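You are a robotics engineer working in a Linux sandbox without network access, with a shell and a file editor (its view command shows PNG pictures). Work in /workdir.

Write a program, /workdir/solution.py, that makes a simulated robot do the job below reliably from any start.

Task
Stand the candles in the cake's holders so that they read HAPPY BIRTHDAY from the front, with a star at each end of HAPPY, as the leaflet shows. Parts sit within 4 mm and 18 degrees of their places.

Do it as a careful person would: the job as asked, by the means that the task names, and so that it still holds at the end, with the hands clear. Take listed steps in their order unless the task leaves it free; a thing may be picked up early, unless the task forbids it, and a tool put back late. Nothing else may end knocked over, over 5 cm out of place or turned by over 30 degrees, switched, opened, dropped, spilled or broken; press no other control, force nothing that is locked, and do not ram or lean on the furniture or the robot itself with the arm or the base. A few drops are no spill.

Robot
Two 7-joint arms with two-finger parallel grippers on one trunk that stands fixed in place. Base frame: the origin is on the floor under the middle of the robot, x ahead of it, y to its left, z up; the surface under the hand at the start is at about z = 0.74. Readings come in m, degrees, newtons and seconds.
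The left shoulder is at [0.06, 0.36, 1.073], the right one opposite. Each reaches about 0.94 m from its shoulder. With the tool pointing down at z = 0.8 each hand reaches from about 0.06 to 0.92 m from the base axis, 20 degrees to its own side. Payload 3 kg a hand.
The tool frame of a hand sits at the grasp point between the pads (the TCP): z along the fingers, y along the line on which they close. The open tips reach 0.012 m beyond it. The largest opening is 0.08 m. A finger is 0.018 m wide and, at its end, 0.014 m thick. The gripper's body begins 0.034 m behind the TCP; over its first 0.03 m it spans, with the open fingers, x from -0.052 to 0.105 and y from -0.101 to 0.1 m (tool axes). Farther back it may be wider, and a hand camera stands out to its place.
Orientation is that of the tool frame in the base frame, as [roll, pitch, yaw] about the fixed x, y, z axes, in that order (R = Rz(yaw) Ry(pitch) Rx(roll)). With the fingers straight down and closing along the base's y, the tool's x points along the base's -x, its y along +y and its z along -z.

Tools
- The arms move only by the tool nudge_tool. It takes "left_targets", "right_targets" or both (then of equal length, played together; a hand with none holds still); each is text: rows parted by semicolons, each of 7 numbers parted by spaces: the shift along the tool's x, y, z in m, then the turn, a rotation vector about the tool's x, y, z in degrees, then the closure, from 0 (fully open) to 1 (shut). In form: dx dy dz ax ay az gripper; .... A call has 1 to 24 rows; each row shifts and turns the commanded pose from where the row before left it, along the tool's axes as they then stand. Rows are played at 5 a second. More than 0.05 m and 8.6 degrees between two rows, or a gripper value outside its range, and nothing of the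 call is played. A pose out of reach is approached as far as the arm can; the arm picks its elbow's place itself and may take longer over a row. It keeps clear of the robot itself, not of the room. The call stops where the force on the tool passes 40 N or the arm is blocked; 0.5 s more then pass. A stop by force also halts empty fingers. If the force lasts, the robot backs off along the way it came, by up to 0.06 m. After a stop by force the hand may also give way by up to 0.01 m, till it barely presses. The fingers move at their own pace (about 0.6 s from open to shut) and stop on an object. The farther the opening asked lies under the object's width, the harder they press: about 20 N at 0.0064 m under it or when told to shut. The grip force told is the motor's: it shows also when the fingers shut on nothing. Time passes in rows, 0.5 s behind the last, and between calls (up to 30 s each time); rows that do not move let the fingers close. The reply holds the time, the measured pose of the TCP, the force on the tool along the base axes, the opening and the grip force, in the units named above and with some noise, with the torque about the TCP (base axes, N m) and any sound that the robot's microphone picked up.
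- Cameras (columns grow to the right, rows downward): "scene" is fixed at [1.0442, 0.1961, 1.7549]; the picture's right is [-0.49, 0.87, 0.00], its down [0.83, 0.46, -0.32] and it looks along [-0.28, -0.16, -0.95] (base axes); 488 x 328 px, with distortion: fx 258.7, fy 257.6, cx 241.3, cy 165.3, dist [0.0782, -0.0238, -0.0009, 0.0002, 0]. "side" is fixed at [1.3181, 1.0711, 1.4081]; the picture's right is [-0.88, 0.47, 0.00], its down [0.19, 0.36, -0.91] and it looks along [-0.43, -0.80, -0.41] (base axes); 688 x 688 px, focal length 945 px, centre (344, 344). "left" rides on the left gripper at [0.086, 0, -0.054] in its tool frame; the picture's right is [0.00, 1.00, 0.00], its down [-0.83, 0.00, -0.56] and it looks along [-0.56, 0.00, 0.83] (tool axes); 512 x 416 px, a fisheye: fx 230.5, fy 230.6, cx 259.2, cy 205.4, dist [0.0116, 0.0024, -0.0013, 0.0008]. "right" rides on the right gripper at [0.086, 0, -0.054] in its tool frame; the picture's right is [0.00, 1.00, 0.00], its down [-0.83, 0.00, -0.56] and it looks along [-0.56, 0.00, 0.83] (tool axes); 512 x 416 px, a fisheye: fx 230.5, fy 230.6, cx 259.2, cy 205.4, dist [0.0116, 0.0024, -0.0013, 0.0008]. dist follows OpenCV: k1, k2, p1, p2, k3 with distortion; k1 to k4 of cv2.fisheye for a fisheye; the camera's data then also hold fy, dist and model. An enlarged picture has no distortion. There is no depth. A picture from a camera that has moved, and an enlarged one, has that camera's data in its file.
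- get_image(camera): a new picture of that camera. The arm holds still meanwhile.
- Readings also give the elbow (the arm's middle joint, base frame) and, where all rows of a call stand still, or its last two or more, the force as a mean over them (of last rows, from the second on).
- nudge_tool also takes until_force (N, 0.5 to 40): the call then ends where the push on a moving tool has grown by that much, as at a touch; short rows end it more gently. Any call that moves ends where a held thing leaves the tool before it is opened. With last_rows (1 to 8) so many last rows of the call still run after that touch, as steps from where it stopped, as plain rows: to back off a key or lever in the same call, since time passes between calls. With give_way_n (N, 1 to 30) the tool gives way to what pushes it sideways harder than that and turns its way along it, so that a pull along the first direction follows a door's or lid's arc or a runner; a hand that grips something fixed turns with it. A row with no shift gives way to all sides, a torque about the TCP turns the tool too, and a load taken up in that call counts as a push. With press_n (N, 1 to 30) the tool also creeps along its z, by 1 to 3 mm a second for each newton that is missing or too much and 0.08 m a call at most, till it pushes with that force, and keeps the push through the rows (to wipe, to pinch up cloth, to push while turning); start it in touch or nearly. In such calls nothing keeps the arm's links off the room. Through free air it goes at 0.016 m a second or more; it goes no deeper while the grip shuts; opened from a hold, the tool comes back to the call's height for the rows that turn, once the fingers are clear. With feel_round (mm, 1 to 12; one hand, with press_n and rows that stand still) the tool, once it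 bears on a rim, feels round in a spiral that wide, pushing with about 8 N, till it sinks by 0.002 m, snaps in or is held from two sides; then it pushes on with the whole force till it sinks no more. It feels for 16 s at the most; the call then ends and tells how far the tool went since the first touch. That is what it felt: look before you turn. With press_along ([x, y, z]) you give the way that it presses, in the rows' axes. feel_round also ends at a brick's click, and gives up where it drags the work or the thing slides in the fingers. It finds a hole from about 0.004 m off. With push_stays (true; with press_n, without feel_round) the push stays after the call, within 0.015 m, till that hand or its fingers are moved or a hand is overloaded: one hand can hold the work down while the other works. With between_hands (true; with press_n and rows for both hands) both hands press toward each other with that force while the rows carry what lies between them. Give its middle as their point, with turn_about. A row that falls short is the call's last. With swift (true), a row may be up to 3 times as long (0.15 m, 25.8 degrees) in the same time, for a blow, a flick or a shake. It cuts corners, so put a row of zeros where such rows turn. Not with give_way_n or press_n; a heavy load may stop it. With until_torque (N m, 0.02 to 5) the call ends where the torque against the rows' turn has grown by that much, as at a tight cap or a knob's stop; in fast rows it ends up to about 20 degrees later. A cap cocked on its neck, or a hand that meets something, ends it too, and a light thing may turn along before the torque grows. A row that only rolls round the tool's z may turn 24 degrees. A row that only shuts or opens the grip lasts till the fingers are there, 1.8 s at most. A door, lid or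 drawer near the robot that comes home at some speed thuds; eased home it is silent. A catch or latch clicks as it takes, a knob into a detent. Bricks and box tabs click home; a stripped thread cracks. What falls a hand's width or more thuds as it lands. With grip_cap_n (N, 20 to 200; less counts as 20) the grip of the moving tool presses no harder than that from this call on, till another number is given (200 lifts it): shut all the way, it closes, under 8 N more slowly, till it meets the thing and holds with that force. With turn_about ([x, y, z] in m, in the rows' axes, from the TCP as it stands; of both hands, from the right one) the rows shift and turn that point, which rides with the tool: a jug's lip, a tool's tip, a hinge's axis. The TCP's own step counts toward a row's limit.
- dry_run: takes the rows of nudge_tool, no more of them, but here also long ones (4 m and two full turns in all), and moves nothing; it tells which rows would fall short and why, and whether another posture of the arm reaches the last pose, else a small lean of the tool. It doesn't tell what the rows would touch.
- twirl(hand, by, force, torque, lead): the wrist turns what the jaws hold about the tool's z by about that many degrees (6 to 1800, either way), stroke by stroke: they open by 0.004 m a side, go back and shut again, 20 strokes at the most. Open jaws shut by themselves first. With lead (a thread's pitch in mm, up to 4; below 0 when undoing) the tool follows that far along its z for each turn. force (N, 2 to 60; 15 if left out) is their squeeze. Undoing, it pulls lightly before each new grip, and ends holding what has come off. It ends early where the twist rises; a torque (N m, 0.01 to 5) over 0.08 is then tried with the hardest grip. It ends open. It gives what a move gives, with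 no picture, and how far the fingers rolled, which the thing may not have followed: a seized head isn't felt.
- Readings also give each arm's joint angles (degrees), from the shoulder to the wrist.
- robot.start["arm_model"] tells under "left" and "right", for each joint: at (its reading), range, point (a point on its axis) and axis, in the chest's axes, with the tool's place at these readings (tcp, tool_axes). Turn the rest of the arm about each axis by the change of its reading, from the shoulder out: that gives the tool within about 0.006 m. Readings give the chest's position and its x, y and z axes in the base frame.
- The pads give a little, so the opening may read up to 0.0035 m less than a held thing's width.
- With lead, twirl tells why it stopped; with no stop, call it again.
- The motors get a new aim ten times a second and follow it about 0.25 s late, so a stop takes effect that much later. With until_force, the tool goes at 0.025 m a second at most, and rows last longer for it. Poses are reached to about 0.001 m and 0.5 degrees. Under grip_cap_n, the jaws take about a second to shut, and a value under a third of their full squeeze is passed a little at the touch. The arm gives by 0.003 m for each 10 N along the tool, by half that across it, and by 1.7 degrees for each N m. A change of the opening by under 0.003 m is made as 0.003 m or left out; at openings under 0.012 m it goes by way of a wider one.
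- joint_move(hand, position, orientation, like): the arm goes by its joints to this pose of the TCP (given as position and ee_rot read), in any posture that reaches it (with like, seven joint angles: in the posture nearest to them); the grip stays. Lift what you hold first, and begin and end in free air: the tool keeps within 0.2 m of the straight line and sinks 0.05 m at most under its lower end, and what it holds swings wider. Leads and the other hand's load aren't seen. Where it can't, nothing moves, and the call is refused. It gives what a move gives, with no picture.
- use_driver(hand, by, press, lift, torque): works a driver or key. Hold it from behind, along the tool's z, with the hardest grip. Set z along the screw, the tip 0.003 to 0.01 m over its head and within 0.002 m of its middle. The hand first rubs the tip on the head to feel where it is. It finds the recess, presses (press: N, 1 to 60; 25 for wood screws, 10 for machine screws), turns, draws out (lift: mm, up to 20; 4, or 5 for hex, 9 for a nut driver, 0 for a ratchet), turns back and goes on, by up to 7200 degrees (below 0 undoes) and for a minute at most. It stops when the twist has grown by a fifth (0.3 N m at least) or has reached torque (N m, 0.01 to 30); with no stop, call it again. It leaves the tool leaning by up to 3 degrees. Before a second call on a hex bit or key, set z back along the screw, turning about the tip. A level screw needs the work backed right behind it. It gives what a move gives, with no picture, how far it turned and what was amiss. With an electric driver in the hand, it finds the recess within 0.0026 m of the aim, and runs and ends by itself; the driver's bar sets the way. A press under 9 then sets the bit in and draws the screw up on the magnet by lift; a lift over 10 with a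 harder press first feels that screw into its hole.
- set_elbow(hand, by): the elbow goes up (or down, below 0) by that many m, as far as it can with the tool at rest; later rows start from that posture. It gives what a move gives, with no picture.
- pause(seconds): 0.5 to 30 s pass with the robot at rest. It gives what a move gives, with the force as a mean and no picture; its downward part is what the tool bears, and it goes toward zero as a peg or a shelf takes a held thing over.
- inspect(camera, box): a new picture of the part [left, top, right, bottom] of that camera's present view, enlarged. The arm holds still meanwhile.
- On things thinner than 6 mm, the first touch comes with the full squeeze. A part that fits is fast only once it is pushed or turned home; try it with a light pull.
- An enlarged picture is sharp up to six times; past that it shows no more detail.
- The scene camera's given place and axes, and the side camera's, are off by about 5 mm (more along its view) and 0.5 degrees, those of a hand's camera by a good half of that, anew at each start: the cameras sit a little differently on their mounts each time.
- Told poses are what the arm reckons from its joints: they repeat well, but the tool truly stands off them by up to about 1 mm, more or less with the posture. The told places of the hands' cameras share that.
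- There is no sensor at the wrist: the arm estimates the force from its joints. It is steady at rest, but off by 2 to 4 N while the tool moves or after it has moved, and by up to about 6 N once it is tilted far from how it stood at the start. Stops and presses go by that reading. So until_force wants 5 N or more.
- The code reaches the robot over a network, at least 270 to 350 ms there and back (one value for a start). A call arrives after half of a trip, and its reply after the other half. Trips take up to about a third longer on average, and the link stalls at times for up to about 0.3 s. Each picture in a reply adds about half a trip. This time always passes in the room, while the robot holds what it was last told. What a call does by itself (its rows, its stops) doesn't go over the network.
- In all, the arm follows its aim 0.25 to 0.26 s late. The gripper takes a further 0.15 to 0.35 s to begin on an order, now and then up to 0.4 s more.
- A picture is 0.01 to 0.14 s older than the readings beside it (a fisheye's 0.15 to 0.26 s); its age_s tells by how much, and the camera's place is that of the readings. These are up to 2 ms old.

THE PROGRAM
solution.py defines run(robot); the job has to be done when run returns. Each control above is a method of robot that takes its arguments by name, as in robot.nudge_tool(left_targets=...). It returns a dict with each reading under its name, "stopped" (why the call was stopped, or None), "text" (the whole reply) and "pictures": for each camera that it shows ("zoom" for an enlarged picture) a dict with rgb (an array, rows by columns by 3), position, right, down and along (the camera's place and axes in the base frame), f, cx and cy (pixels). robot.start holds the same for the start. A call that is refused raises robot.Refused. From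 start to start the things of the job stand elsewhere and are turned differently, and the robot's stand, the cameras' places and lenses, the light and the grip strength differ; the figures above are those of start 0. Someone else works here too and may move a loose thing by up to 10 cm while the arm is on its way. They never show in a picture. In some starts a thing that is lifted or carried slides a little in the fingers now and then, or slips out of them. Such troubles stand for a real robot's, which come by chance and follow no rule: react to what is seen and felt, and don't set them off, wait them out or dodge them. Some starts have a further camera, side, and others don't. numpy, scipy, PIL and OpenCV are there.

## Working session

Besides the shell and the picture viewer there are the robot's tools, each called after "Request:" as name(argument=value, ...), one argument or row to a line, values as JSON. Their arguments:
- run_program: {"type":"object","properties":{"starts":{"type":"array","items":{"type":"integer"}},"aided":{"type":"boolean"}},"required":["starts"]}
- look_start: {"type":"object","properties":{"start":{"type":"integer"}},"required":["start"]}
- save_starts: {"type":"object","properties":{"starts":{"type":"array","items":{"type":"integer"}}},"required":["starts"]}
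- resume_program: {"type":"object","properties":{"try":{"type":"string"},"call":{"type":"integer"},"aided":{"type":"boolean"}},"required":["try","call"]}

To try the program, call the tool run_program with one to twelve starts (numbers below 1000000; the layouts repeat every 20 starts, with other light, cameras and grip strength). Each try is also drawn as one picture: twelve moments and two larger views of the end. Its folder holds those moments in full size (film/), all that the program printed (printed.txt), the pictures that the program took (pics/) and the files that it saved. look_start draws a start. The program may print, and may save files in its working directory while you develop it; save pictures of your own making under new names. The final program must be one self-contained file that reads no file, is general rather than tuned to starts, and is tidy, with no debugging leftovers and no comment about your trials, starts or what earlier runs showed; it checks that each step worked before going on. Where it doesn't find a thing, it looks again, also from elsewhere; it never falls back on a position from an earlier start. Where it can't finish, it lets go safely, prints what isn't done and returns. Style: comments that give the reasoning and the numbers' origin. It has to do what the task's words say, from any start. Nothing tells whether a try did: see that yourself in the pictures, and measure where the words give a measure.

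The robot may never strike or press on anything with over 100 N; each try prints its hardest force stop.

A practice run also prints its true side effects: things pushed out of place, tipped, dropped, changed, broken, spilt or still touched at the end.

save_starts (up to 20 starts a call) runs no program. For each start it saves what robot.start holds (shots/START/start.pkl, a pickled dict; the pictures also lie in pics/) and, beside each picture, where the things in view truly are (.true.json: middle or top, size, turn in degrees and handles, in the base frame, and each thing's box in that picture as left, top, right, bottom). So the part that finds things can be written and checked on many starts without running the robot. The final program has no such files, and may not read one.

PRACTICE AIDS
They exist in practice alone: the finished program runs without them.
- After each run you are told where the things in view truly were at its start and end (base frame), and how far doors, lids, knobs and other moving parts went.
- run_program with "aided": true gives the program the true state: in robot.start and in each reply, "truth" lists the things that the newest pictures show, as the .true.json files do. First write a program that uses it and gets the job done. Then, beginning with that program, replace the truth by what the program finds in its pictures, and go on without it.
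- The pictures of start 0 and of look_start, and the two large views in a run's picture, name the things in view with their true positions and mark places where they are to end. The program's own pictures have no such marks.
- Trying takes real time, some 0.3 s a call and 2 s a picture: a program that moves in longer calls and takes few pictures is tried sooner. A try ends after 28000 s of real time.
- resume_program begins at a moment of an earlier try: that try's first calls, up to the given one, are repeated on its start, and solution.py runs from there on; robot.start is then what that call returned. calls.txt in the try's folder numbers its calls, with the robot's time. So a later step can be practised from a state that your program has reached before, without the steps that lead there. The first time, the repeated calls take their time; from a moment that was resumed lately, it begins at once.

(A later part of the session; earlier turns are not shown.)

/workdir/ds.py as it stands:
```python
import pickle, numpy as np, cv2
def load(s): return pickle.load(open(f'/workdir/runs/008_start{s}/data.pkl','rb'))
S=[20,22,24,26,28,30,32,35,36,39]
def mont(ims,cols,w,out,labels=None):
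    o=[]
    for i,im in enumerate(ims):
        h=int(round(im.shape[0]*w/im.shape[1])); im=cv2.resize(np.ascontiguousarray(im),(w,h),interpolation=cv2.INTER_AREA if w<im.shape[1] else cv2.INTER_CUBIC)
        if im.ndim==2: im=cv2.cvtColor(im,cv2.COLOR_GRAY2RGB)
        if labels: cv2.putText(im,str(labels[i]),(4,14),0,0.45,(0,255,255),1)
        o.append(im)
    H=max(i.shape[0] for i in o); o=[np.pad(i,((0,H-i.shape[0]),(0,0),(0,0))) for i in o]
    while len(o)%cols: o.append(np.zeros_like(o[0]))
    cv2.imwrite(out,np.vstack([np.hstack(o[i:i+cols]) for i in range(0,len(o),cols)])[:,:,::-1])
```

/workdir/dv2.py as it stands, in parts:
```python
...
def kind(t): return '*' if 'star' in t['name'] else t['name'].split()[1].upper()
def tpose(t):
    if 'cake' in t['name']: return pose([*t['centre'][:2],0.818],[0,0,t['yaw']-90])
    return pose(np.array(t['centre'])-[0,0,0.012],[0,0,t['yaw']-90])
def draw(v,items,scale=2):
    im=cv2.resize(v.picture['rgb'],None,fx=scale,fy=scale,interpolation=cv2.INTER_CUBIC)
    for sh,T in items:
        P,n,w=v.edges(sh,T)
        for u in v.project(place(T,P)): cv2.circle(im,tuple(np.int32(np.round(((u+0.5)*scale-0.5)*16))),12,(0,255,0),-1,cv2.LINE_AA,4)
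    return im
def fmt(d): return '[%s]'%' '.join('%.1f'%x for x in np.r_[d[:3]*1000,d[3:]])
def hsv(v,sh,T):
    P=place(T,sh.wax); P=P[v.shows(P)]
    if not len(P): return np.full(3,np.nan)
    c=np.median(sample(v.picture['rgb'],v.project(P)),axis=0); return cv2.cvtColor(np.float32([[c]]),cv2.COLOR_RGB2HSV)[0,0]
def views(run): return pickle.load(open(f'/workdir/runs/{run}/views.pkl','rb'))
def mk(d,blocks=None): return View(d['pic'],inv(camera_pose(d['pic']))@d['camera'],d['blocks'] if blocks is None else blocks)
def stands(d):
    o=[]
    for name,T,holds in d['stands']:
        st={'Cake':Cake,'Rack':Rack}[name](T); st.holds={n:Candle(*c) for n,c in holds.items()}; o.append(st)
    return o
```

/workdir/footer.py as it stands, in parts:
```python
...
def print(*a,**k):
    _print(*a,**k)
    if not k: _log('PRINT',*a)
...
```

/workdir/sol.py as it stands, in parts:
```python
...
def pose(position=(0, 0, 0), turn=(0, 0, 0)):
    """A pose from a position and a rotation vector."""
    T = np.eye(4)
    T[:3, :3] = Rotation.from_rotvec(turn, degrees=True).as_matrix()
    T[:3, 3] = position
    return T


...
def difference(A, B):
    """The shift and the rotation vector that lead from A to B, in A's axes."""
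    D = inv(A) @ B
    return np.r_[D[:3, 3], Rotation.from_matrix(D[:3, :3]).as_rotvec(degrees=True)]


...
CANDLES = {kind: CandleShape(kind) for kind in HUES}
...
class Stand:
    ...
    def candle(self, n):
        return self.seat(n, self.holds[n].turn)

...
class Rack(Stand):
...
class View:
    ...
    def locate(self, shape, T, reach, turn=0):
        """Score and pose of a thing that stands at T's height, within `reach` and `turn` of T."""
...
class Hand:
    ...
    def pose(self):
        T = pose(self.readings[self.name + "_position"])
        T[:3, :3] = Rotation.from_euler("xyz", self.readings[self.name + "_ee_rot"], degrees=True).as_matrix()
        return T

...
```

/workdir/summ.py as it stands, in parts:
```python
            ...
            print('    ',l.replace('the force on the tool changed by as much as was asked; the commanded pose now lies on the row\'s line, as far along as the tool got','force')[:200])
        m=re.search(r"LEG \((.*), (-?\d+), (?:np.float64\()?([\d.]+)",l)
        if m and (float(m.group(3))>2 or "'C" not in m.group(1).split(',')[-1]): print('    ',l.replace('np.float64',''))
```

```bash
cd /workdir; python summ.py 010; grep -E "LEG|read" runs/010_start40/log.txt | sed 's/np.float64//' | cut -c1-200; echo; sed -n 7,60p runs/010_start40/log.txt | sed 's/np.float64//' | cut -c1-170 | tail -n 34
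```

```text
010_start40 legs 15 find 0.08 stand 0.31 firm 0.38 askew+0.16 far 0.02  982.9 c433 end 146 pics, real 686 s cpu 173
      106.1 c38 read Rack False [1062.0 -551.9 766.0 0.0 0.0 -3.6] 0.04 {} pic 13
      125.6 c44 read Rack False [1020.4 -705.8 766.0 0.0 0.0 -68.5] 0.02 {} pic 15
      216.7 c95   grip askew 0.54 firm 0.38 [-0.7 6.5 -3.9 21.1 -0.0 1.4] err [-0.5  3.9 -3.7] yaw 1.7 tilt 0 w 0.0077
      216.7 c95 PRINT Looking again: held as it is, the P can't be brought to its seat
      230.1 c102   stand 0.44 [-0.2 3.8 0.0 0.0 0.0 -0.0]
      238.7 c108   find P 0.08 None pic 38
      238.7 c108 PRINT Trying another seat: the P doesn't stand where it was put
      482.5 c199 LEG ('*', 'right', 'R7', 'C0', 10, (3.4))
      494.8 c203   find * 0.51 [6.2 1.6 0.0 0.0 0.0 -0.0] err [0.1 2.6 0. ] yaw -0.2 tilt 0 pic 69
      584.4 c256   find I 0.49 [6.8 2.5 0.0 0.0 0.0 0.1] err [0.3 3.8 0. ] yaw 0.1 tilt 0 pic 87
      642.2 c291   find T 0.50 [6.3 -2.6 0.0 0.0 0.0 -0.6] err [ 0.2 -1.7  0. ] yaw -0.4 tilt 0 pic 99
      694.0 c323 LEG ('D', 'right', 'R3', 'R4', 4, (5.8))
      702.5 c326   find D 0.55 [6.4 1.6 0.0 0.0 0.0 -0.1] err [-0.1  2.6  0. ] yaw -0.1 tilt 0 pic 111
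      713.4 c332   stand 0.31 [6.2 -2.7 0.0 0.0 0.0 0.5]
      982.9 c433 PRINT Not done: P in holder 5, Y in holder 15
010_start50 legs 17 find 0.53 stand 0.32 firm 0.49 askew+0.05 far 0.03 1593.7 c585 end 192 pics, real 997 s cpu 292
      121.5 c40 read Rack False [986.7 -673.4 766.0 0.0 0.0 -63.7] 0.04 {} pic 14
      130.4 c43 read Rack False [1058.1 648.3 766.0 0.0 0.0 -24.5] 0.03 {} pic 15
      266.9 c82 LEG ('H', 'left', 'L6', 'C1', 13, (4.2))
      442.4 c174   find * 0.59 None pic 59
      442.4 c174 PRINT Looking again: the * isn't where it was seen
      510.6 c195 read Rack False [1080.8 -607.2 766.0 0.0 0.0 28.2] 0.06 {} pic 65
      653.7 c237   find * 0.59 None pic 79
      653.7 c237 PRINT Looking again: the * isn't where it was seen
      724.4 c259 read Rack False [1065.7 703.4 766.0 0.0 0.0 70.5] 0.03 {} pic 85
      784.9 c277 read Rack False [1023.1 -748.9 766.0 0.0 0.0 12.0] 0.03 {} pic 91
      879.1 c304   find * 0.58 None pic 100
      879.1 c304 PRINT Looking again: the * isn't where it was seen
     1150.2 c399 LEG ('B', 'left', 'L3', 'C12', 13, (9.3))
     1154.3 c401   find B 0.58 [-0.5 -3.7 0.0 0.0 0.0 0.6] err [ 0.6 -1.4  0. ] yaw 0.6 tilt 0 pic 131
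     1180.2 c416 LEG ('B', 'right', 'C12', 'C7', 7, (2.2))
     1214.6 c434 LEG ('R', 'left', 'L1', 'L0', 0, (8.2))
     1247.0 c452 LEG ('R', 'right', 'L0', 'C9', 7, (3.5))
     1311.8 c487 LEG ('D', 'right', 'R3', 'C12', 4, (2.4))
     1342.4 c504 LEG ('A', 'left', 'L2', 'C13', 4, (2.2))
     1446.1 c543 read Rack False [986.6 -670.3 766.0 0.0 0.0 -63.9] 0.04 {} pic 178
     1454.8 c546 read Rack False [1064.2 654.0 766.0 0.0 0.0 -21.3] 0.04 {} pic 179
     1593.7 c585 PRINT Not done: I in holder 9, H in holder 12, Y in holder 15
  91.5 c35 read Cake True [736.6 98.2 818.0 0.0 0.0 -0.3] 0.36 {} pic 12
 106.1 c38 read Rack False [1062.0 -551.9 766.0 0.0 0.0 -3.6] 0.04 {} pic 13
 114.5 c41 read Rack True [759.0 357.6 766.0 0.0 0.0 0.1] 0.55 {0: 'P 0.5 -0', 1: 'R 0.8 -0', 2: 'A 1.4 -0', 3: 'B 1.7 -1', 4: '* 0.7 -0', 5: 'Y 0.9 -0', 6: 'H 1.2 0'} pic 14
 125.6 c44 read Rack False [1020.4 -705.8 766.0 0.0 0.0 -68.5] 0.02 {} pic 15
 134.1 c47 read Rack True [759.9 -155.8 766.0 0.0 0.0 0.2] 0.48 {0: 'Y 1.8 0', 1: 'H 1.6 0', 2: 'I 2.2 -0', 3: 'D 2.9 0', 4: 'T 1.7 0', 5: 'A 2.0 1', 6: 'P 1.2 1', 7: '* 2.5 0'} pic 16
 134.1 c47 LEG ('H', 'right', 'R1', 'C1', 0, (1.3))
 170.6 c66 LEG ('A', 'right', 'R5', 'C2', 0, (1.3))
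 198.2 c83 LEG ('P', 'right', 'R6', 'C3', 0, (1.4))
 274.3 c122 read Cake True [736.4 97.8 818.0 0.0 0.0 -0.3] 0.36 {1: 'H 0.8 -1', 2: 'A 0.5 -0'} pic 42
 289.4 c125 read Rack True [758.8 357.7 766.0 0.0 0.0 0.1] 0.56 {0: 'P 0.4 0', 1: 'R 0.7 -1', 2: 'A 1.2 -0', 3: 'B 1.7 -0', 4: '* 0.6 -0', 5: 'Y 0.9 0', 6: 'H 1.2 0'} pic 43
 300.1 c128 read Rack True [759.6 -156.2 766.0 0.0 0.0 0.0] 0.48 {0: 'Y 1.7 0', 2: 'I 2.0 0', 3: 'D 2.6 0', 4: 'T 1.6 0', 7: '* 2.5 0'} pic 44
 335.4 c140 read Cake True [736.3 97.9 818.0 0.0 0.0 -0.3] 0.36 {1: 'H 0.7 -1', 2: 'A 0.5 0'} pic 48
 350.2 c143 read Rack True [758.9 357.6 766.0 0.0 0.0 0.1] 0.55 {0: 'P 0.4 -0', 1: 'R 0.7 -0', 2: 'A 1.2 -0', 3: 'B 1.8 -1', 4: '* 0.6 -0', 5: 'Y 0.9 -0', 6: 'H 1.1 0'} pic 49
 360.8 c146 read Rack True [753.7 -154.2 766.0 0.0 0.0 -0.3] 0.48 {2: 'I 4.8 0', 3: 'D 3.9 0', 7: '* 3.6 0'} pic 50
 396.0 c158 read Cake True [736.7 97.6 818.0 0.0 0.0 -0.3] 0.37 {1: 'H 0.9 -1', 2: 'A 0.7 -0'} pic 54
 411.6 c161 read Rack True [758.9 357.6 766.0 0.0 0.0 0.1] 0.55 {0: 'P 0.4 -0', 1: 'R 0.7 -0', 2: 'A 1.2 -0', 3: 'B 1.7 -1', 4: '* 0.6 -0', 5: 'Y 1.0 0', 6: 'H 1.2 0'} pic 55
 422.2 c164 read Rack True [753.7 -154.6 766.0 0.0 0.0 -0.3] 0.49 {2: 'I 4.4 0', 3: 'D 3.4 0', 4: 'T 2.2 0', 7: '* 3.1 0'} pic 56
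 422.2 c164 LEG ('P', 'left', 'L0', 'C3', 0, (1.1))
 454.6 c182 LEG ('Y', 'left', 'L5', 'C5', 0, (1.2))
 482.5 c199 LEG ('*', 'right', 'R7', 'C0', 10, (3.4))
 518.2 c218 LEG ('*', 'left', 'L4', 'C6', 0, (1.1))
 548.8 c236 LEG ('B', 'left', 'L3', 'C7', 4, (1.6))
 576.1 c253 LEG ('I', 'right', 'R2', 'C8', 4, (1.5))
 607.7 c271 LEG ('R', 'left', 'L1', 'C9', 0, (1.3))
 638.5 c289 LEG ('T', 'left', 'R4', 'C10', 0, (1.4))
 665.5 c306 LEG ('H', 'left', 'L6', 'C11', 0, (1.3))
 694.0 c323 LEG ('D', 'right', 'R3', 'R4', 4, (5.8))
 725.6 c341 LEG ('D', 'left', 'R4', 'C12', 0, (1.4))
 758.8 c359 LEG ('A', 'left', 'L2', 'C13', 0, (1.3))
 785.4 c376 LEG None
 823.0 c391 read Cake True [736.6 125.5 818.0 0.0 0.0 -0.3] 0.27 {0: 'H 3.3 -1', 1: 'A 3.2 -0', 2: 'P 3.4 0', 4: 'Y 2.9 -0', 5: '* 2.8 -0', 7: 'I 3.3 0', 8: 'R 3.6 0', 9: 'T 3.0 0', 10: 'H 3.5 -0', 11
 840.5 c394 read Rack True [759.1 357.8 766.0 0.0 0.0 -0.1] 0.56 {} pic 133
 852.1 c397 read Rack True [759.9 -155.5 766.0 0.0 0.0 0.1] 0.53 {0: 'Y 0.3 1'} pic 134
 888.6 c409 read Cake True [736.5 97.6 818.0 0.0 0.0 -0.3] 0.36 {0: '* 0.7 1', 1: 'H 0.8 -1', 2: 'A 0.6 -0', 3: 'P 0.7 -0', 5: 'Y 0.4 -0', 6: '* 0.6 -0', 7: 'B 0.5 0', 8: 'I 0.2 -0', 9: 'R 0.2 -0', 10
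 906.5 c412 read Rack True [759.2 358.1 766.0 0.0 0.0 -0.1] 0.55 {} pic 139
 918.1 c415 read Rack True [759.8 -155.3 766.0 0.0 0.0 0.2] 0.53 {0: 'Y 0.2 1'} pic 140
 953.3 c427 read Cake True [736.6 97.9 818.0 0.0 0.0 -0.3] 0.36 {0: '* 0.7 1', 1: 'H 0.7 -1', 2: 'A 0.5 -0', 3: 'P 0.6 -0', 5: 'Y 0.5 -0', 6: '* 0.6 -0', 7: 'B 0.4 0', 8: 'I 0.1 0', 9: 'R 0.3 -0', 10:
 972.0 c430 read Rack True [754.1 -157.1 766.0 0.0 0.0 0.5] 0.50 {} pic 145
 982.9 c433 read Rack True [759.1 358.0 766.0 0.0 0.0 -0.1] 0.55 {} pic 146
 982.9 c433 LEG None

 194.8 c80   creep True [-0.5 0.6 0.1 0.2 -0.1 0.1] F [0.1, 0.8, -0.3] str 0.6877 elb [0.3319, -0.2049, 1.1661]
 198.2 c83   find A 0.61 [0.1 0.8 0.0 0.0 0.0 -0.2] err [0.4 2.  0. ] yaw -0.6 tilt 0 pic 28
 198.2 c83 LEG ('P', 'right', 'R6', 'C3', 0, (1.4))
 201.9 c85   find P 0.63 [0.1 2.0 0.0 0.0 0.0 -1.0] err [-0.2  2.2  0. ] yaw -0.2 tilt 0 pic 29
 206.3 c87   creep True [0.5 -0.9 0.3 0.0 0.0 0.3] F [-0.9, 0.0, -1.5] str 0.6816 elb [0.367, -0.28, 1.1492]
 209.9 c89   creep True [-0.5 0.2 0.3 -0.0 0.0 0.0] F [-1.1, 1.7, -0.8] str 0.6802 elb [0.3639, -0.2812, 1.164]
 212.9 c91   stand 0.38 [0.1 -0.5 0.0 0.0 0.0 0.0]
 212.9 c92   grip askew 0.56 firm 0.54 [-0.0 -0.4 1.3 -0.1 -0.0 0.6] err [0.1 1.6 1.2] yaw 0.5 tilt 0 w 0.0077
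 216.7 c94   stand 0.35 [0.1 0.4 0.0 0.0 0.0 -0.0]
 216.7 c95   grip askew 0.54 firm 0.38 [-0.7 6.5 -3.9 21.1 -0.0 1.4] err [-0.5  3.9 -3.7] yaw 1.7 tilt 0 w 0.0077
 216.7 c95 PRINT Looking again: held as it is, the P can't be brought to its seat
 226.2 c99   stand 0.45 [0.4 -1.3 0.0 0.0 0.0 -0.4]
 226.2 c100   grip askew 0.47 firm 0.47 [0.4 0.4 0.5 0.0 -0.3 -0.1] err [-0.3  2.5 -3.9] yaw 2.3 tilt 21 w 0.0077
 230.1 c102   stand 0.44 [-0.2 3.8 0.0 0.0 0.0 -0.0]
 230.1 c103   grip askew 0.47 firm 0.47 [-0.6 -0.3 0.5 -0.1 0.6 -0.1] err [-0.6  2.5 -4.1] yaw 1.7 tilt 21 w 0.0077
 235.4 c105   creep True [0.7 -0.1 0.1 0.3 0.2 0.2] F [-1.0, -0.5, 3.3] str 0.6355 elb [0.3412, -0.262, 1.2079]
 238.7 c108   find P 0.08 None pic 38
 238.7 c108 PRINT Trying another seat: the P doesn't stand where it was put
 266.3 c119 cake True 0.40 [737.5 98.6 818.0 0.0 0.0 -0.2]
 274.3 c122 read Cake True [736.4 97.8 818.0 0.0 0.0 -0.3] 0.36 {1: 'H 0.8 -1', 2: 'A 0.5 -0'} pic 42
 289.4 c125 read Rack True [758.8 357.7 766.0 0.0 0.0 0.1] 0.56 {0: 'P 0.4 0', 1: 'R 0.7 -1', 2: 'A 1.2 -0', 3: 'B 1.7 -0', 4: '* 0.6 -0', 5: 'Y 0.9 0', 6: 'H 1.2 0'} pic
 300.1 c128 read Rack True [759.6 -156.2 766.0 0.0 0.0 0.0] 0.48 {0: 'Y 1.7 0', 2: 'I 2.0 0', 3: 'D 2.6 0', 4: 'T 1.6 0', 7: '* 2.5 0'} pic 44
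 327.4 c137 cake True 0.40 [737.6 98.2 818.0 0.0 0.0 -0.1]
 335.4 c140 read Cake True [736.3 97.9 818.0 0.0 0.0 -0.3] 0.36 {1: 'H 0.7 -1', 2: 'A 0.5 0'} pic 48
 350.2 c143 read Rack True [758.9 357.6 766.0 0.0 0.0 0.1] 0.55 {0: 'P 0.4 -0', 1: 'R 0.7 -0', 2: 'A 1.2 -0', 3: 'B 1.8 -1', 4: '* 0.6 -0', 5: 'Y 0.9 -0', 6: 'H 1.1 0'} p
 360.8 c146 read Rack True [753.7 -154.2 766.0 0.0 0.0 -0.3] 0.48 {2: 'I 4.8 0', 3: 'D 3.9 0', 7: '* 3.6 0'} pic 50
 387.9 c155 cake True 0.48 [738.2 97.2 818.0 0.0 0.0 -0.3]
 396.0 c158 read Cake True [736.7 97.6 818.0 0.0 0.0 -0.3] 0.37 {1: 'H 0.9 -1', 2: 'A 0.7 -0'} pic 54
 411.6 c161 read Rack True [758.9 357.6 766.0 0.0 0.0 0.1] 0.55 {0: 'P 0.4 -0', 1: 'R 0.7 -0', 2: 'A 1.2 -0', 3: 'B 1.7 -1', 4: '* 0.6 -0', 5: 'Y 1.0 0', 6: 'H 1.2 0'} pi
 422.2 c164 read Rack True [753.7 -154.6 766.0 0.0 0.0 -0.3] 0.49 {2: 'I 4.4 0', 3: 'D 3.4 0', 4: 'T 2.2 0', 7: '* 3.1 0'} pic 56
 422.2 c164 LEG ('P', 'left', 'L0', 'C3', 0, (1.1))
 431.2 c167   find P 0.56 [1.2 -2.1 0.0 0.0 0.0 0.2] err [ 0.2 -0.6  0. ] yaw 0.2 tilt 0 pic 57
 435.7 c169   creep True [-0.5 0.3 0.4 0.1 0.2 0.1] F [-1.8, 0.9, 0.2] str 0.5377 elb [0.314, 0.315, 1.273]
 439.5 c171   creep True [0.5 -0.4 -0.1 -0.0 -0.0 -0.0] F [-1.1, 2.1, 0.8] str 0.5355 elb [0.3031, 0.3171, 1.2869]
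```

```bash
cd /workdir; grep -E "LEG|read|None" runs/010_start50/log.txt | sed 's/np.float64//' | cut -c1-150
```

```text
  94.6 c34 read Cake True [764.2 -58.9 818.0 0.0 0.0 1.3] 0.41 {} pic 12
 109.6 c37 read Rack True [760.8 207.5 766.0 0.0 0.0 0.5] 0.64 {0: 'P 0.1 0', 1: 'R 0.3 -1', 2: 'A 0.7 -1', 3: 'B 0.8 -0', 4: '* 0.6 -0', 5: 'Y 0.6 0'
 121.5 c40 read Rack False [986.7 -673.4 766.0 0.0 0.0 -63.7] 0.04 {} pic 14
 130.4 c43 read Rack False [1058.1 648.3 766.0 0.0 0.0 -24.5] 0.03 {} pic 15
 139.2 c46 read Rack True [760.2 -304.3 766.0 0.0 0.0 0.0] 0.53 {3: 'D 1.2 0', 4: 'T 0.5 0', 5: 'A 0.8 1', 6: 'P 0.7 1', 7: '* 1.6 0'} pic 16
 177.0 c58 read Cake True [764.4 -59.1 818.0 0.0 0.0 1.3] 0.41 {} pic 20
 191.6 c61 read Rack True [760.9 208.0 766.0 0.0 0.0 0.5] 0.64 {0: 'P 0.2 0', 1: 'R 0.3 -1', 2: 'A 0.6 -1', 3: 'B 0.5 -0', 4: '* 0.6 -0', 5: 'Y 0.5 -0
 203.1 c64 read Rack True [760.0 -304.0 766.0 0.0 0.0 0.1] 0.53 {3: 'D 1.3 0', 4: 'T 0.6 0', 5: 'A 0.9 1', 6: 'P 0.8 1', 7: '* 1.7 0'} pic 22
 240.3 c76 read Cake True [764.3 -58.7 818.0 0.0 0.0 1.3] 0.41 {} pic 26
 255.7 c79 read Rack True [760.7 207.6 766.0 0.0 0.0 0.5] 0.64 {0: 'P 0.1 -0', 1: 'R 0.3 -1', 2: 'A 0.7 -1', 3: 'B 0.7 -0', 4: '* 0.6 -0', 5: 'Y 0.6 0
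 266.9 c82 read Rack True [760.1 -304.0 766.0 0.0 0.0 0.0] 0.52 {3: 'D 1.1 0', 4: 'T 0.6 0', 5: 'A 0.8 1', 6: 'P 0.8 1', 7: '* 1.5 0'} pic 28
 266.9 c82 LEG ('H', 'left', 'L6', 'C1', 13, (4.2))
 302.2 c100 LEG ('A', 'right', 'R5', 'C2', 0, (1.2))
 340.3 c119 LEG ('P', 'right', 'R6', 'C3', 0, (1.3))
 369.7 c136 LEG ('P', 'left', 'L0', 'C4', 0, (1.3))
 404.2 c154 LEG ('Y', 'left', 'L5', 'C5', 0, (1.3))
 434.5 c171 LEG ('*', 'right', 'R7', 'C0', 0, (1.3))
 442.4 c174   find * 0.59 None pic 59
 483.4 c189 read Cake True [764.7 -58.6 818.0 0.0 0.0 1.2] 0.41 {1: 'H 0.8 -0', 2: 'A 0.6 -0', 3: 'P 0.5 0', 4: 'P 0.4 0', 5: 'Y 0.2 0'} pic 63
 498.9 c192 read Rack True [760.5 207.9 766.0 0.0 0.0 0.5] 0.64 {1: 'R 0.4 -1', 2: 'A 0.5 -0', 3: 'B 0.6 -0', 4: '* 0.4 -0'} pic 64
 510.6 c195 read Rack False [1080.8 -607.2 766.0 0.0 0.0 28.2] 0.06 {} pic 65
 519.3 c198 read Rack True [759.8 -305.6 766.0 0.0 0.0 0.2] 0.52 {3: 'D 1.7 -0', 4: 'T 1.4 0', 7: '* 1.8 0'} pic 66
 555.7 c210 read Cake True [764.6 -59.0 818.0 0.0 0.0 1.3] 0.41 {1: 'H 0.7 -0', 2: 'A 0.5 -0', 3: 'P 0.5 0', 4: 'P 0.4 0', 5: 'Y 0.1 -0'} pic 70
 570.7 c213 read Rack True [760.9 207.7 766.0 0.0 0.0 0.5] 0.64 {1: 'R 0.4 -0', 2: 'A 0.7 -1', 3: 'B 0.6 -0', 4: '* 0.5 -0'} pic 71
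 582.2 c216 read Rack True [759.8 -304.3 766.0 0.0 0.0 0.0] 0.53 {3: 'D 1.3 0', 4: 'T 0.6 0', 7: '* 1.7 0'} pic 72
 617.6 c228 read Cake True [764.8 -58.8 818.0 0.0 0.0 1.2] 0.41 {1: 'H 0.7 -0', 2: 'A 0.5 -0', 3: 'P 0.5 0', 4: 'P 0.4 0', 5: 'Y 0.1 0'} pic 76
 633.6 c231 read Rack True [760.9 207.8 766.0 0.0 0.0 0.5] 0.63 {1: 'R 0.3 -0', 2: 'A 0.9 -1', 3: 'B 1.0 -0', 4: '* 0.6 -0'} pic 77
 645.0 c234 read Rack True [759.8 -303.9 766.0 0.0 0.0 0.1] 0.53 {3: 'D 1.2 0', 4: 'T 0.6 0', 7: '* 1.6 0'} pic 78
 645.0 c234 LEG ('*', 'right', 'R7', 'C0', 0, (1.3))
 653.7 c237   find * 0.59 None pic 79
 696.3 c253 read Cake True [764.4 -59.2 818.0 0.0 0.0 1.3] 0.41 {1: 'H 0.6 -0', 2: 'A 0.4 -0', 3: 'P 0.5 0', 4: 'P 0.4 0', 5: 'Y 0.2 -0'} pic 83
 712.8 c256 read Rack True [760.6 207.7 766.0 0.0 0.0 0.5] 0.64 {1: 'R 0.3 -1', 2: 'A 0.7 -1', 3: 'B 0.5 -0', 4: '* 0.5 -0'} pic 84
 724.4 c259 read Rack False [1065.7 703.4 766.0 0.0 0.0 70.5] 0.03 {} pic 85
 733.0 c262 read Rack True [759.9 -305.8 766.0 0.0 0.0 0.3] 0.50 {3: 'D 1.8 -0', 4: 'T 1.4 0', 7: '* 2.0 0'} pic 86
 769.7 c274 read Cake True [764.6 -58.9 818.0 0.0 0.0 1.3] 0.41 {1: 'H 0.7 -0', 2: 'A 0.4 -0', 3: 'P 0.6 0', 4: 'P 0.4 0', 5: 'Y 0.2 -0'} pic 90
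 784.9 c277 read Rack False [1023.1 -748.9 766.0 0.0 0.0 12.0] 0.03 {} pic 91
 793.7 c280 read Rack True [760.7 208.0 766.0 0.0 0.0 0.5] 0.64 {1: 'R 0.3 -1', 2: 'A 0.8 -1', 3: 'B 0.8 -0', 4: '* 0.6 -0'} pic 92
 805.5 c283 read Rack True [759.5 -304.4 766.0 0.0 0.0 0.1] 0.52 {3: 'D 1.4 0', 4: 'T 0.6 0', 7: '* 1.9 1'} pic 93
 841.5 c295 read Cake True [764.6 -59.0 818.0 0.0 0.0 1.3] 0.41 {1: 'H 0.7 -0', 2: 'A 0.4 -0', 3: 'P 0.5 0', 4: 'P 0.5 0', 5: 'Y 0.2 -0'} pic 97
 858.1 c298 read Rack True [761.0 207.6 766.0 0.0 0.0 0.5] 0.64 {1: 'R 0.3 -0', 2: 'A 0.7 -1', 3: 'B 0.6 -0', 4: '* 0.6 -0'} pic 98
 870.2 c301 read Rack True [759.7 -304.0 766.0 0.0 0.0 0.1] 0.54 {3: 'D 1.1 0', 4: 'T 0.6 0', 7: '* 1.5 0'} pic 99
 870.2 c301 LEG ('*', 'right', 'R7', 'C0', 0, (1.3))
 879.1 c304   find * 0.58 None pic 100
 922.5 c320 read Cake True [764.4 -58.9 818.0 0.0 0.0 1.2] 0.41 {1: 'H 0.7 -0', 2: 'A 0.5 -0', 3: 'P 0.6 0', 4: 'P 0.3 0', 5: 'Y 0.1 0'} pic 104
 938.7 c323 read Rack True [761.1 207.8 766.0 0.0 0.0 0.5] 0.64 {1: 'R 0.4 -1', 2: 'A 0.6 -1', 3: 'B 0.4 -0', 4: '* 0.5 -0'} pic 105
 950.5 c326 read Rack True [759.7 -304.0 766.0 0.0 0.0 0.1] 0.53 {3: 'D 1.1 0', 4: 'T 0.6 0', 7: '* 1.5 0'} pic 106
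 987.4 c338 read Cake True [764.0 -58.8 818.0 0.0 0.0 1.3] 0.41 {1: 'H 0.6 -0', 2: 'A 0.3 -0', 3: 'P 0.4 0', 4: 'P 0.3 1', 5: 'Y 0.1 -0'} pic 110
1003.1 c341 read Rack True [761.0 207.7 766.0 0.0 0.0 0.5] 0.64 {1: 'R 0.3 -0', 2: 'A 0.6 -1', 3: 'B 0.7 -0', 4: '* 0.6 -0'} pic 111
1014.9 c344 read Rack True [759.9 -303.7 766.0 0.0 0.0 0.1] 0.55 {3: 'D 0.9 -0', 4: 'T 0.6 0', 7: '* 1.2 0'} pic 112
1050.9 c356 read Cake True [764.2 -59.0 818.0 0.0 0.0 1.2] 0.41 {1: 'H 0.6 -0', 2: 'A 0.4 -0', 3: 'P 0.5 0', 4: 'P 0.3 0', 5: 'Y 0.1 -0'} pic 116
1067.8 c359 read Rack True [760.8 207.6 766.0 0.0 0.0 0.5] 0.64 {1: 'R 0.4 -0', 2: 'A 0.6 -0', 3: 'B 0.7 -0', 4: '* 0.6 -0'} pic 117
1079.6 c362 read Rack True [759.5 -303.5 766.0 0.0 0.0 0.1] 0.55 {3: 'D 1.0 0', 4: 'T 0.6 0', 7: '* 1.3 0'} pic 118
1079.6 c362 LEG ('*', 'right', 'R7', 'C0', 0, (1.3))
1113.2 c380 LEG ('*', 'left', 'L4', 'C6', 0, (1.2))
1150.2 c399 LEG ('B', 'left', 'L3', 'C12', 13, (9.3))
1180.2 c416 LEG ('B', 'right', 'C12', 'C7', 7, (2.2))
1214.6 c434 LEG ('R', 'left', 'L1', 'L0', 0, (8.2))
1247.0 c452 LEG ('R', 'right', 'L0', 'C9', 7, (3.5))
1282.6 c470 LEG ('T', 'right', 'R4', 'C10', 0, (1.2))
1311.8 c487 LEG ('D', 'right', 'R3', 'C12', 4, (2.4))
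1342.4 c504 LEG ('A', 'left', 'L2', 'C13', 4, (2.2))
1376.3 c522 LEG None
1417.2 c537 read Cake True [764.6 -58.9 818.0 0.0 0.0 1.3] 0.40 {0: '* 0.9 1', 1: 'H 0.7 -0', 2: 'A 0.4 -0', 3: 'P 0.6 0', 4: 'P 0.4 1', 5: 'Y 0.1 -0'
1434.8 c540 read Rack True [760.7 207.6 766.0 0.0 0.0 0.4] 0.67 {} pic 177
1446.1 c543 read Rack False [986.6 -670.3 766.0 0.0 0.0 -63.9] 0.04 {} pic 178
1454.8 c546 read Rack False [1064.2 654.0 766.0 0.0 0.0 -21.3] 0.04 {} pic 179
1463.5 c549 read Rack True [757.5 -304.3 766.0 0.0 0.0 0.4] 0.56 {} pic 180
1499.2 c561 read Cake True [764.5 -58.7 818.0 0.0 0.0 1.3] 0.41 {0: '* 0.9 1', 1: 'H 0.8 -0', 2: 'A 0.6 -0', 3: 'P 0.7 0', 4: 'P 0.6 0', 5: 'Y 0.2 -0'
1517.2 c564 read Rack True [760.7 207.5 766.0 0.0 0.0 0.4] 0.65 {} pic 185
1528.8 c567 read Rack True [757.5 -305.9 766.0 0.0 0.0 0.5] 0.56 {0: 'Y 1.5 0'} pic 186
1563.7 c579 read Cake True [764.3 -58.8 818.0 0.0 0.0 1.3] 0.41 {0: '* 0.9 1', 1: 'H 0.7 -0', 2: 'A 0.4 -0', 3: 'P 0.6 0', 4: 'P 0.4 0', 5: 'Y 0.1 0',
1582.1 c582 read Rack True [760.5 207.3 766.0 0.0 0.0 0.5] 0.65 {} pic 191
1593.7 c585 read Rack True [757.5 -305.7 766.0 0.0 0.0 0.5] 0.55 {} pic 192
1593.7 c585 LEG None
```

```bash
cd /workdir; cat > u8.py <<'EOF'
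from dv2 import *
A=views('010_start40'); B=views('010_start50')
g=lambda V,c:min([d for d in V if d['size']],key=lambda d:abs(d['call']-c))
ims=[]
for c in (92,95):
    d=g(A,c); ims.append(draw(mk(d),[(CANDLES['P'],d['pose']@d['grip'])]))
d=g(B,174); v=mk(d); st=stands(d)[2]; sc,T=v.locate(CANDLES['*'],st.candle(7),0.008,6); print(hsv(v,CANDLES['*'],T)); ims.append(draw(v,[(CANDLES['*'],T)]))
for V,c in ((B,45),(A,46),(A,145)):
    d=g(V,c); v=mk(d); rk=Rack(pose(d['at'])); sc,T=v.locate(rk,rk.pose,0.03,6); rk.pose=T; print(sc,fmt(difference(np.eye(4),T)))
    ims.append(draw(v,[(rk,T)]))
    for t in d['truth']:
        if 'candle' in t['name'] and abs(t['centre'][1]-T[1,3])<0.05 and t['tilt']<5:
            sc,Q=v.locate(CANDLES[kind(t)],tpose(t),0.006); print('   ',kind(t),'%.2f'%sc,fmt(difference(tpose(t),Q)),np.round(hsv(v,CANDLES[kind(t)],Q),2))
mont(ims,3,600,'my/a.png')
EOF
python u8.py; grep calib runs/010_*/log.txt
```

```text
[ 54.15929   1.      113.     ]
0.5255727409768761 [760.2 -304.3 766.0 0.0 0.0 0.0]
    H 0.45 [-0.2 1.4 0.0 0.0 0.0 0.4] [324.18   0.54 125.  ]
    P 0.47 [-0.5 1.6 0.0 0.0 0.0 0.9] [ 57.02   0.98 124.  ]
    Y 0.52 [-0.1 1.2 0.0 0.0 0.0 0.5] [116.88   0.69 125.5 ]
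    * 0.33 [-1.5 1.5 0.0 0.0 0.0 0.4] [39.04  1.   83.  ]
    I 0.47 [-0.5 1.5 0.0 0.0 0.0 0.1] [251.05   0.62 122.  ]
    T 0.51 [-0.2 1.3 0.0 0.0 0.0 0.1] [182.97   0.87 116.  ]
    D 0.50 [-1.0 1.6 0.0 0.0 0.0 0.1] [32.83  0.91 58.  ]
    A 0.41 [-0.7 1.6 0.0 0.0 0.0 1.0] [ 36.1   1.  123. ]
0.4760864510849333 [759.9 -155.8 766.0 0.0 0.0 0.2]
    H 0.43 [-0.6 1.6 0.0 0.0 0.0 0.3] [343.56   0.66 110.  ]
    P 0.44 [-0.7 1.4 0.0 0.0 0.0 0.7] [ 43.49   0.98 111.  ]
    Y 0.51 [-0.5 1.5 0.0 0.0 0.0 0.5] [106.88   0.72  89.5 ]
    * 0.30 [-2.5 1.5 0.0 0.0 0.0 0.2] [29.21  1.   76.  ]
    I 0.43 [-1.6 1.7 0.0 0.0 0.0 -0.1] [271.36   0.59  75.  ]
    T 0.47 [-0.4 1.6 0.0 0.0 0.0 0.3] [172.62   0.82  79.  ]
    D 0.46 [-2.6 1.8 0.0 0.0 0.0 0.3] [23.27  0.96 51.  ]
    A 0.41 [-1.3 1.7 0.0 0.0 0.0 0.8] [ 26.97   1.   109.  ]
0.47566409473614485 [753.7 -154.2 766.0 0.0 0.0 -0.3]
    Y 0.51 [-0.8 0.8 0.0 0.0 0.0 0.3] [104.53   0.74  86.  ]
    * 0.31 [-2.5 1.4 0.0 0.0 0.0 0.4] [29.62  1.   79.  ]
    I 0.44 [-1.6 1.8 0.0 0.0 0.0 0.1] [270.     0.59  81.  ]
    T 0.47 [-0.5 0.8 0.0 0.0 0.0 0.1] [172.84   0.84  80.  ]
    D 0.45 [-2.6 1.7 0.0 0.0 0.0 -0.0] [22.04  0.96 51.  ]
runs/010_start40/log.txt:  57.8 c23 calib left [-0.5 1.8 4.0 0.2 0.2 -0.1] cake [1.0 -2.9 0.0 0.0 0.0 0.2]
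runs/010_start40/log.txt:  83.1 c32 calib right [1.5 2.7 4.9 0.5 0.0 -0.2] cake [0.7 0.4 0.0 0.0 0.0 -0.1]
runs/010_start50/log.txt:  59.7 c22 calib left [-2.3 2.4 -1.7 0.3 0.2 -0.0] cake [1.1 -7.1 0.0 0.0 0.0 0.5]
runs/010_start50/log.txt:  85.2 c31 calib right [-0.8 -3.0 -1.5 0.3 0.1 -0.1] cake [-0.7 0.8 0.0 0.0 0.0 -0.3]
```

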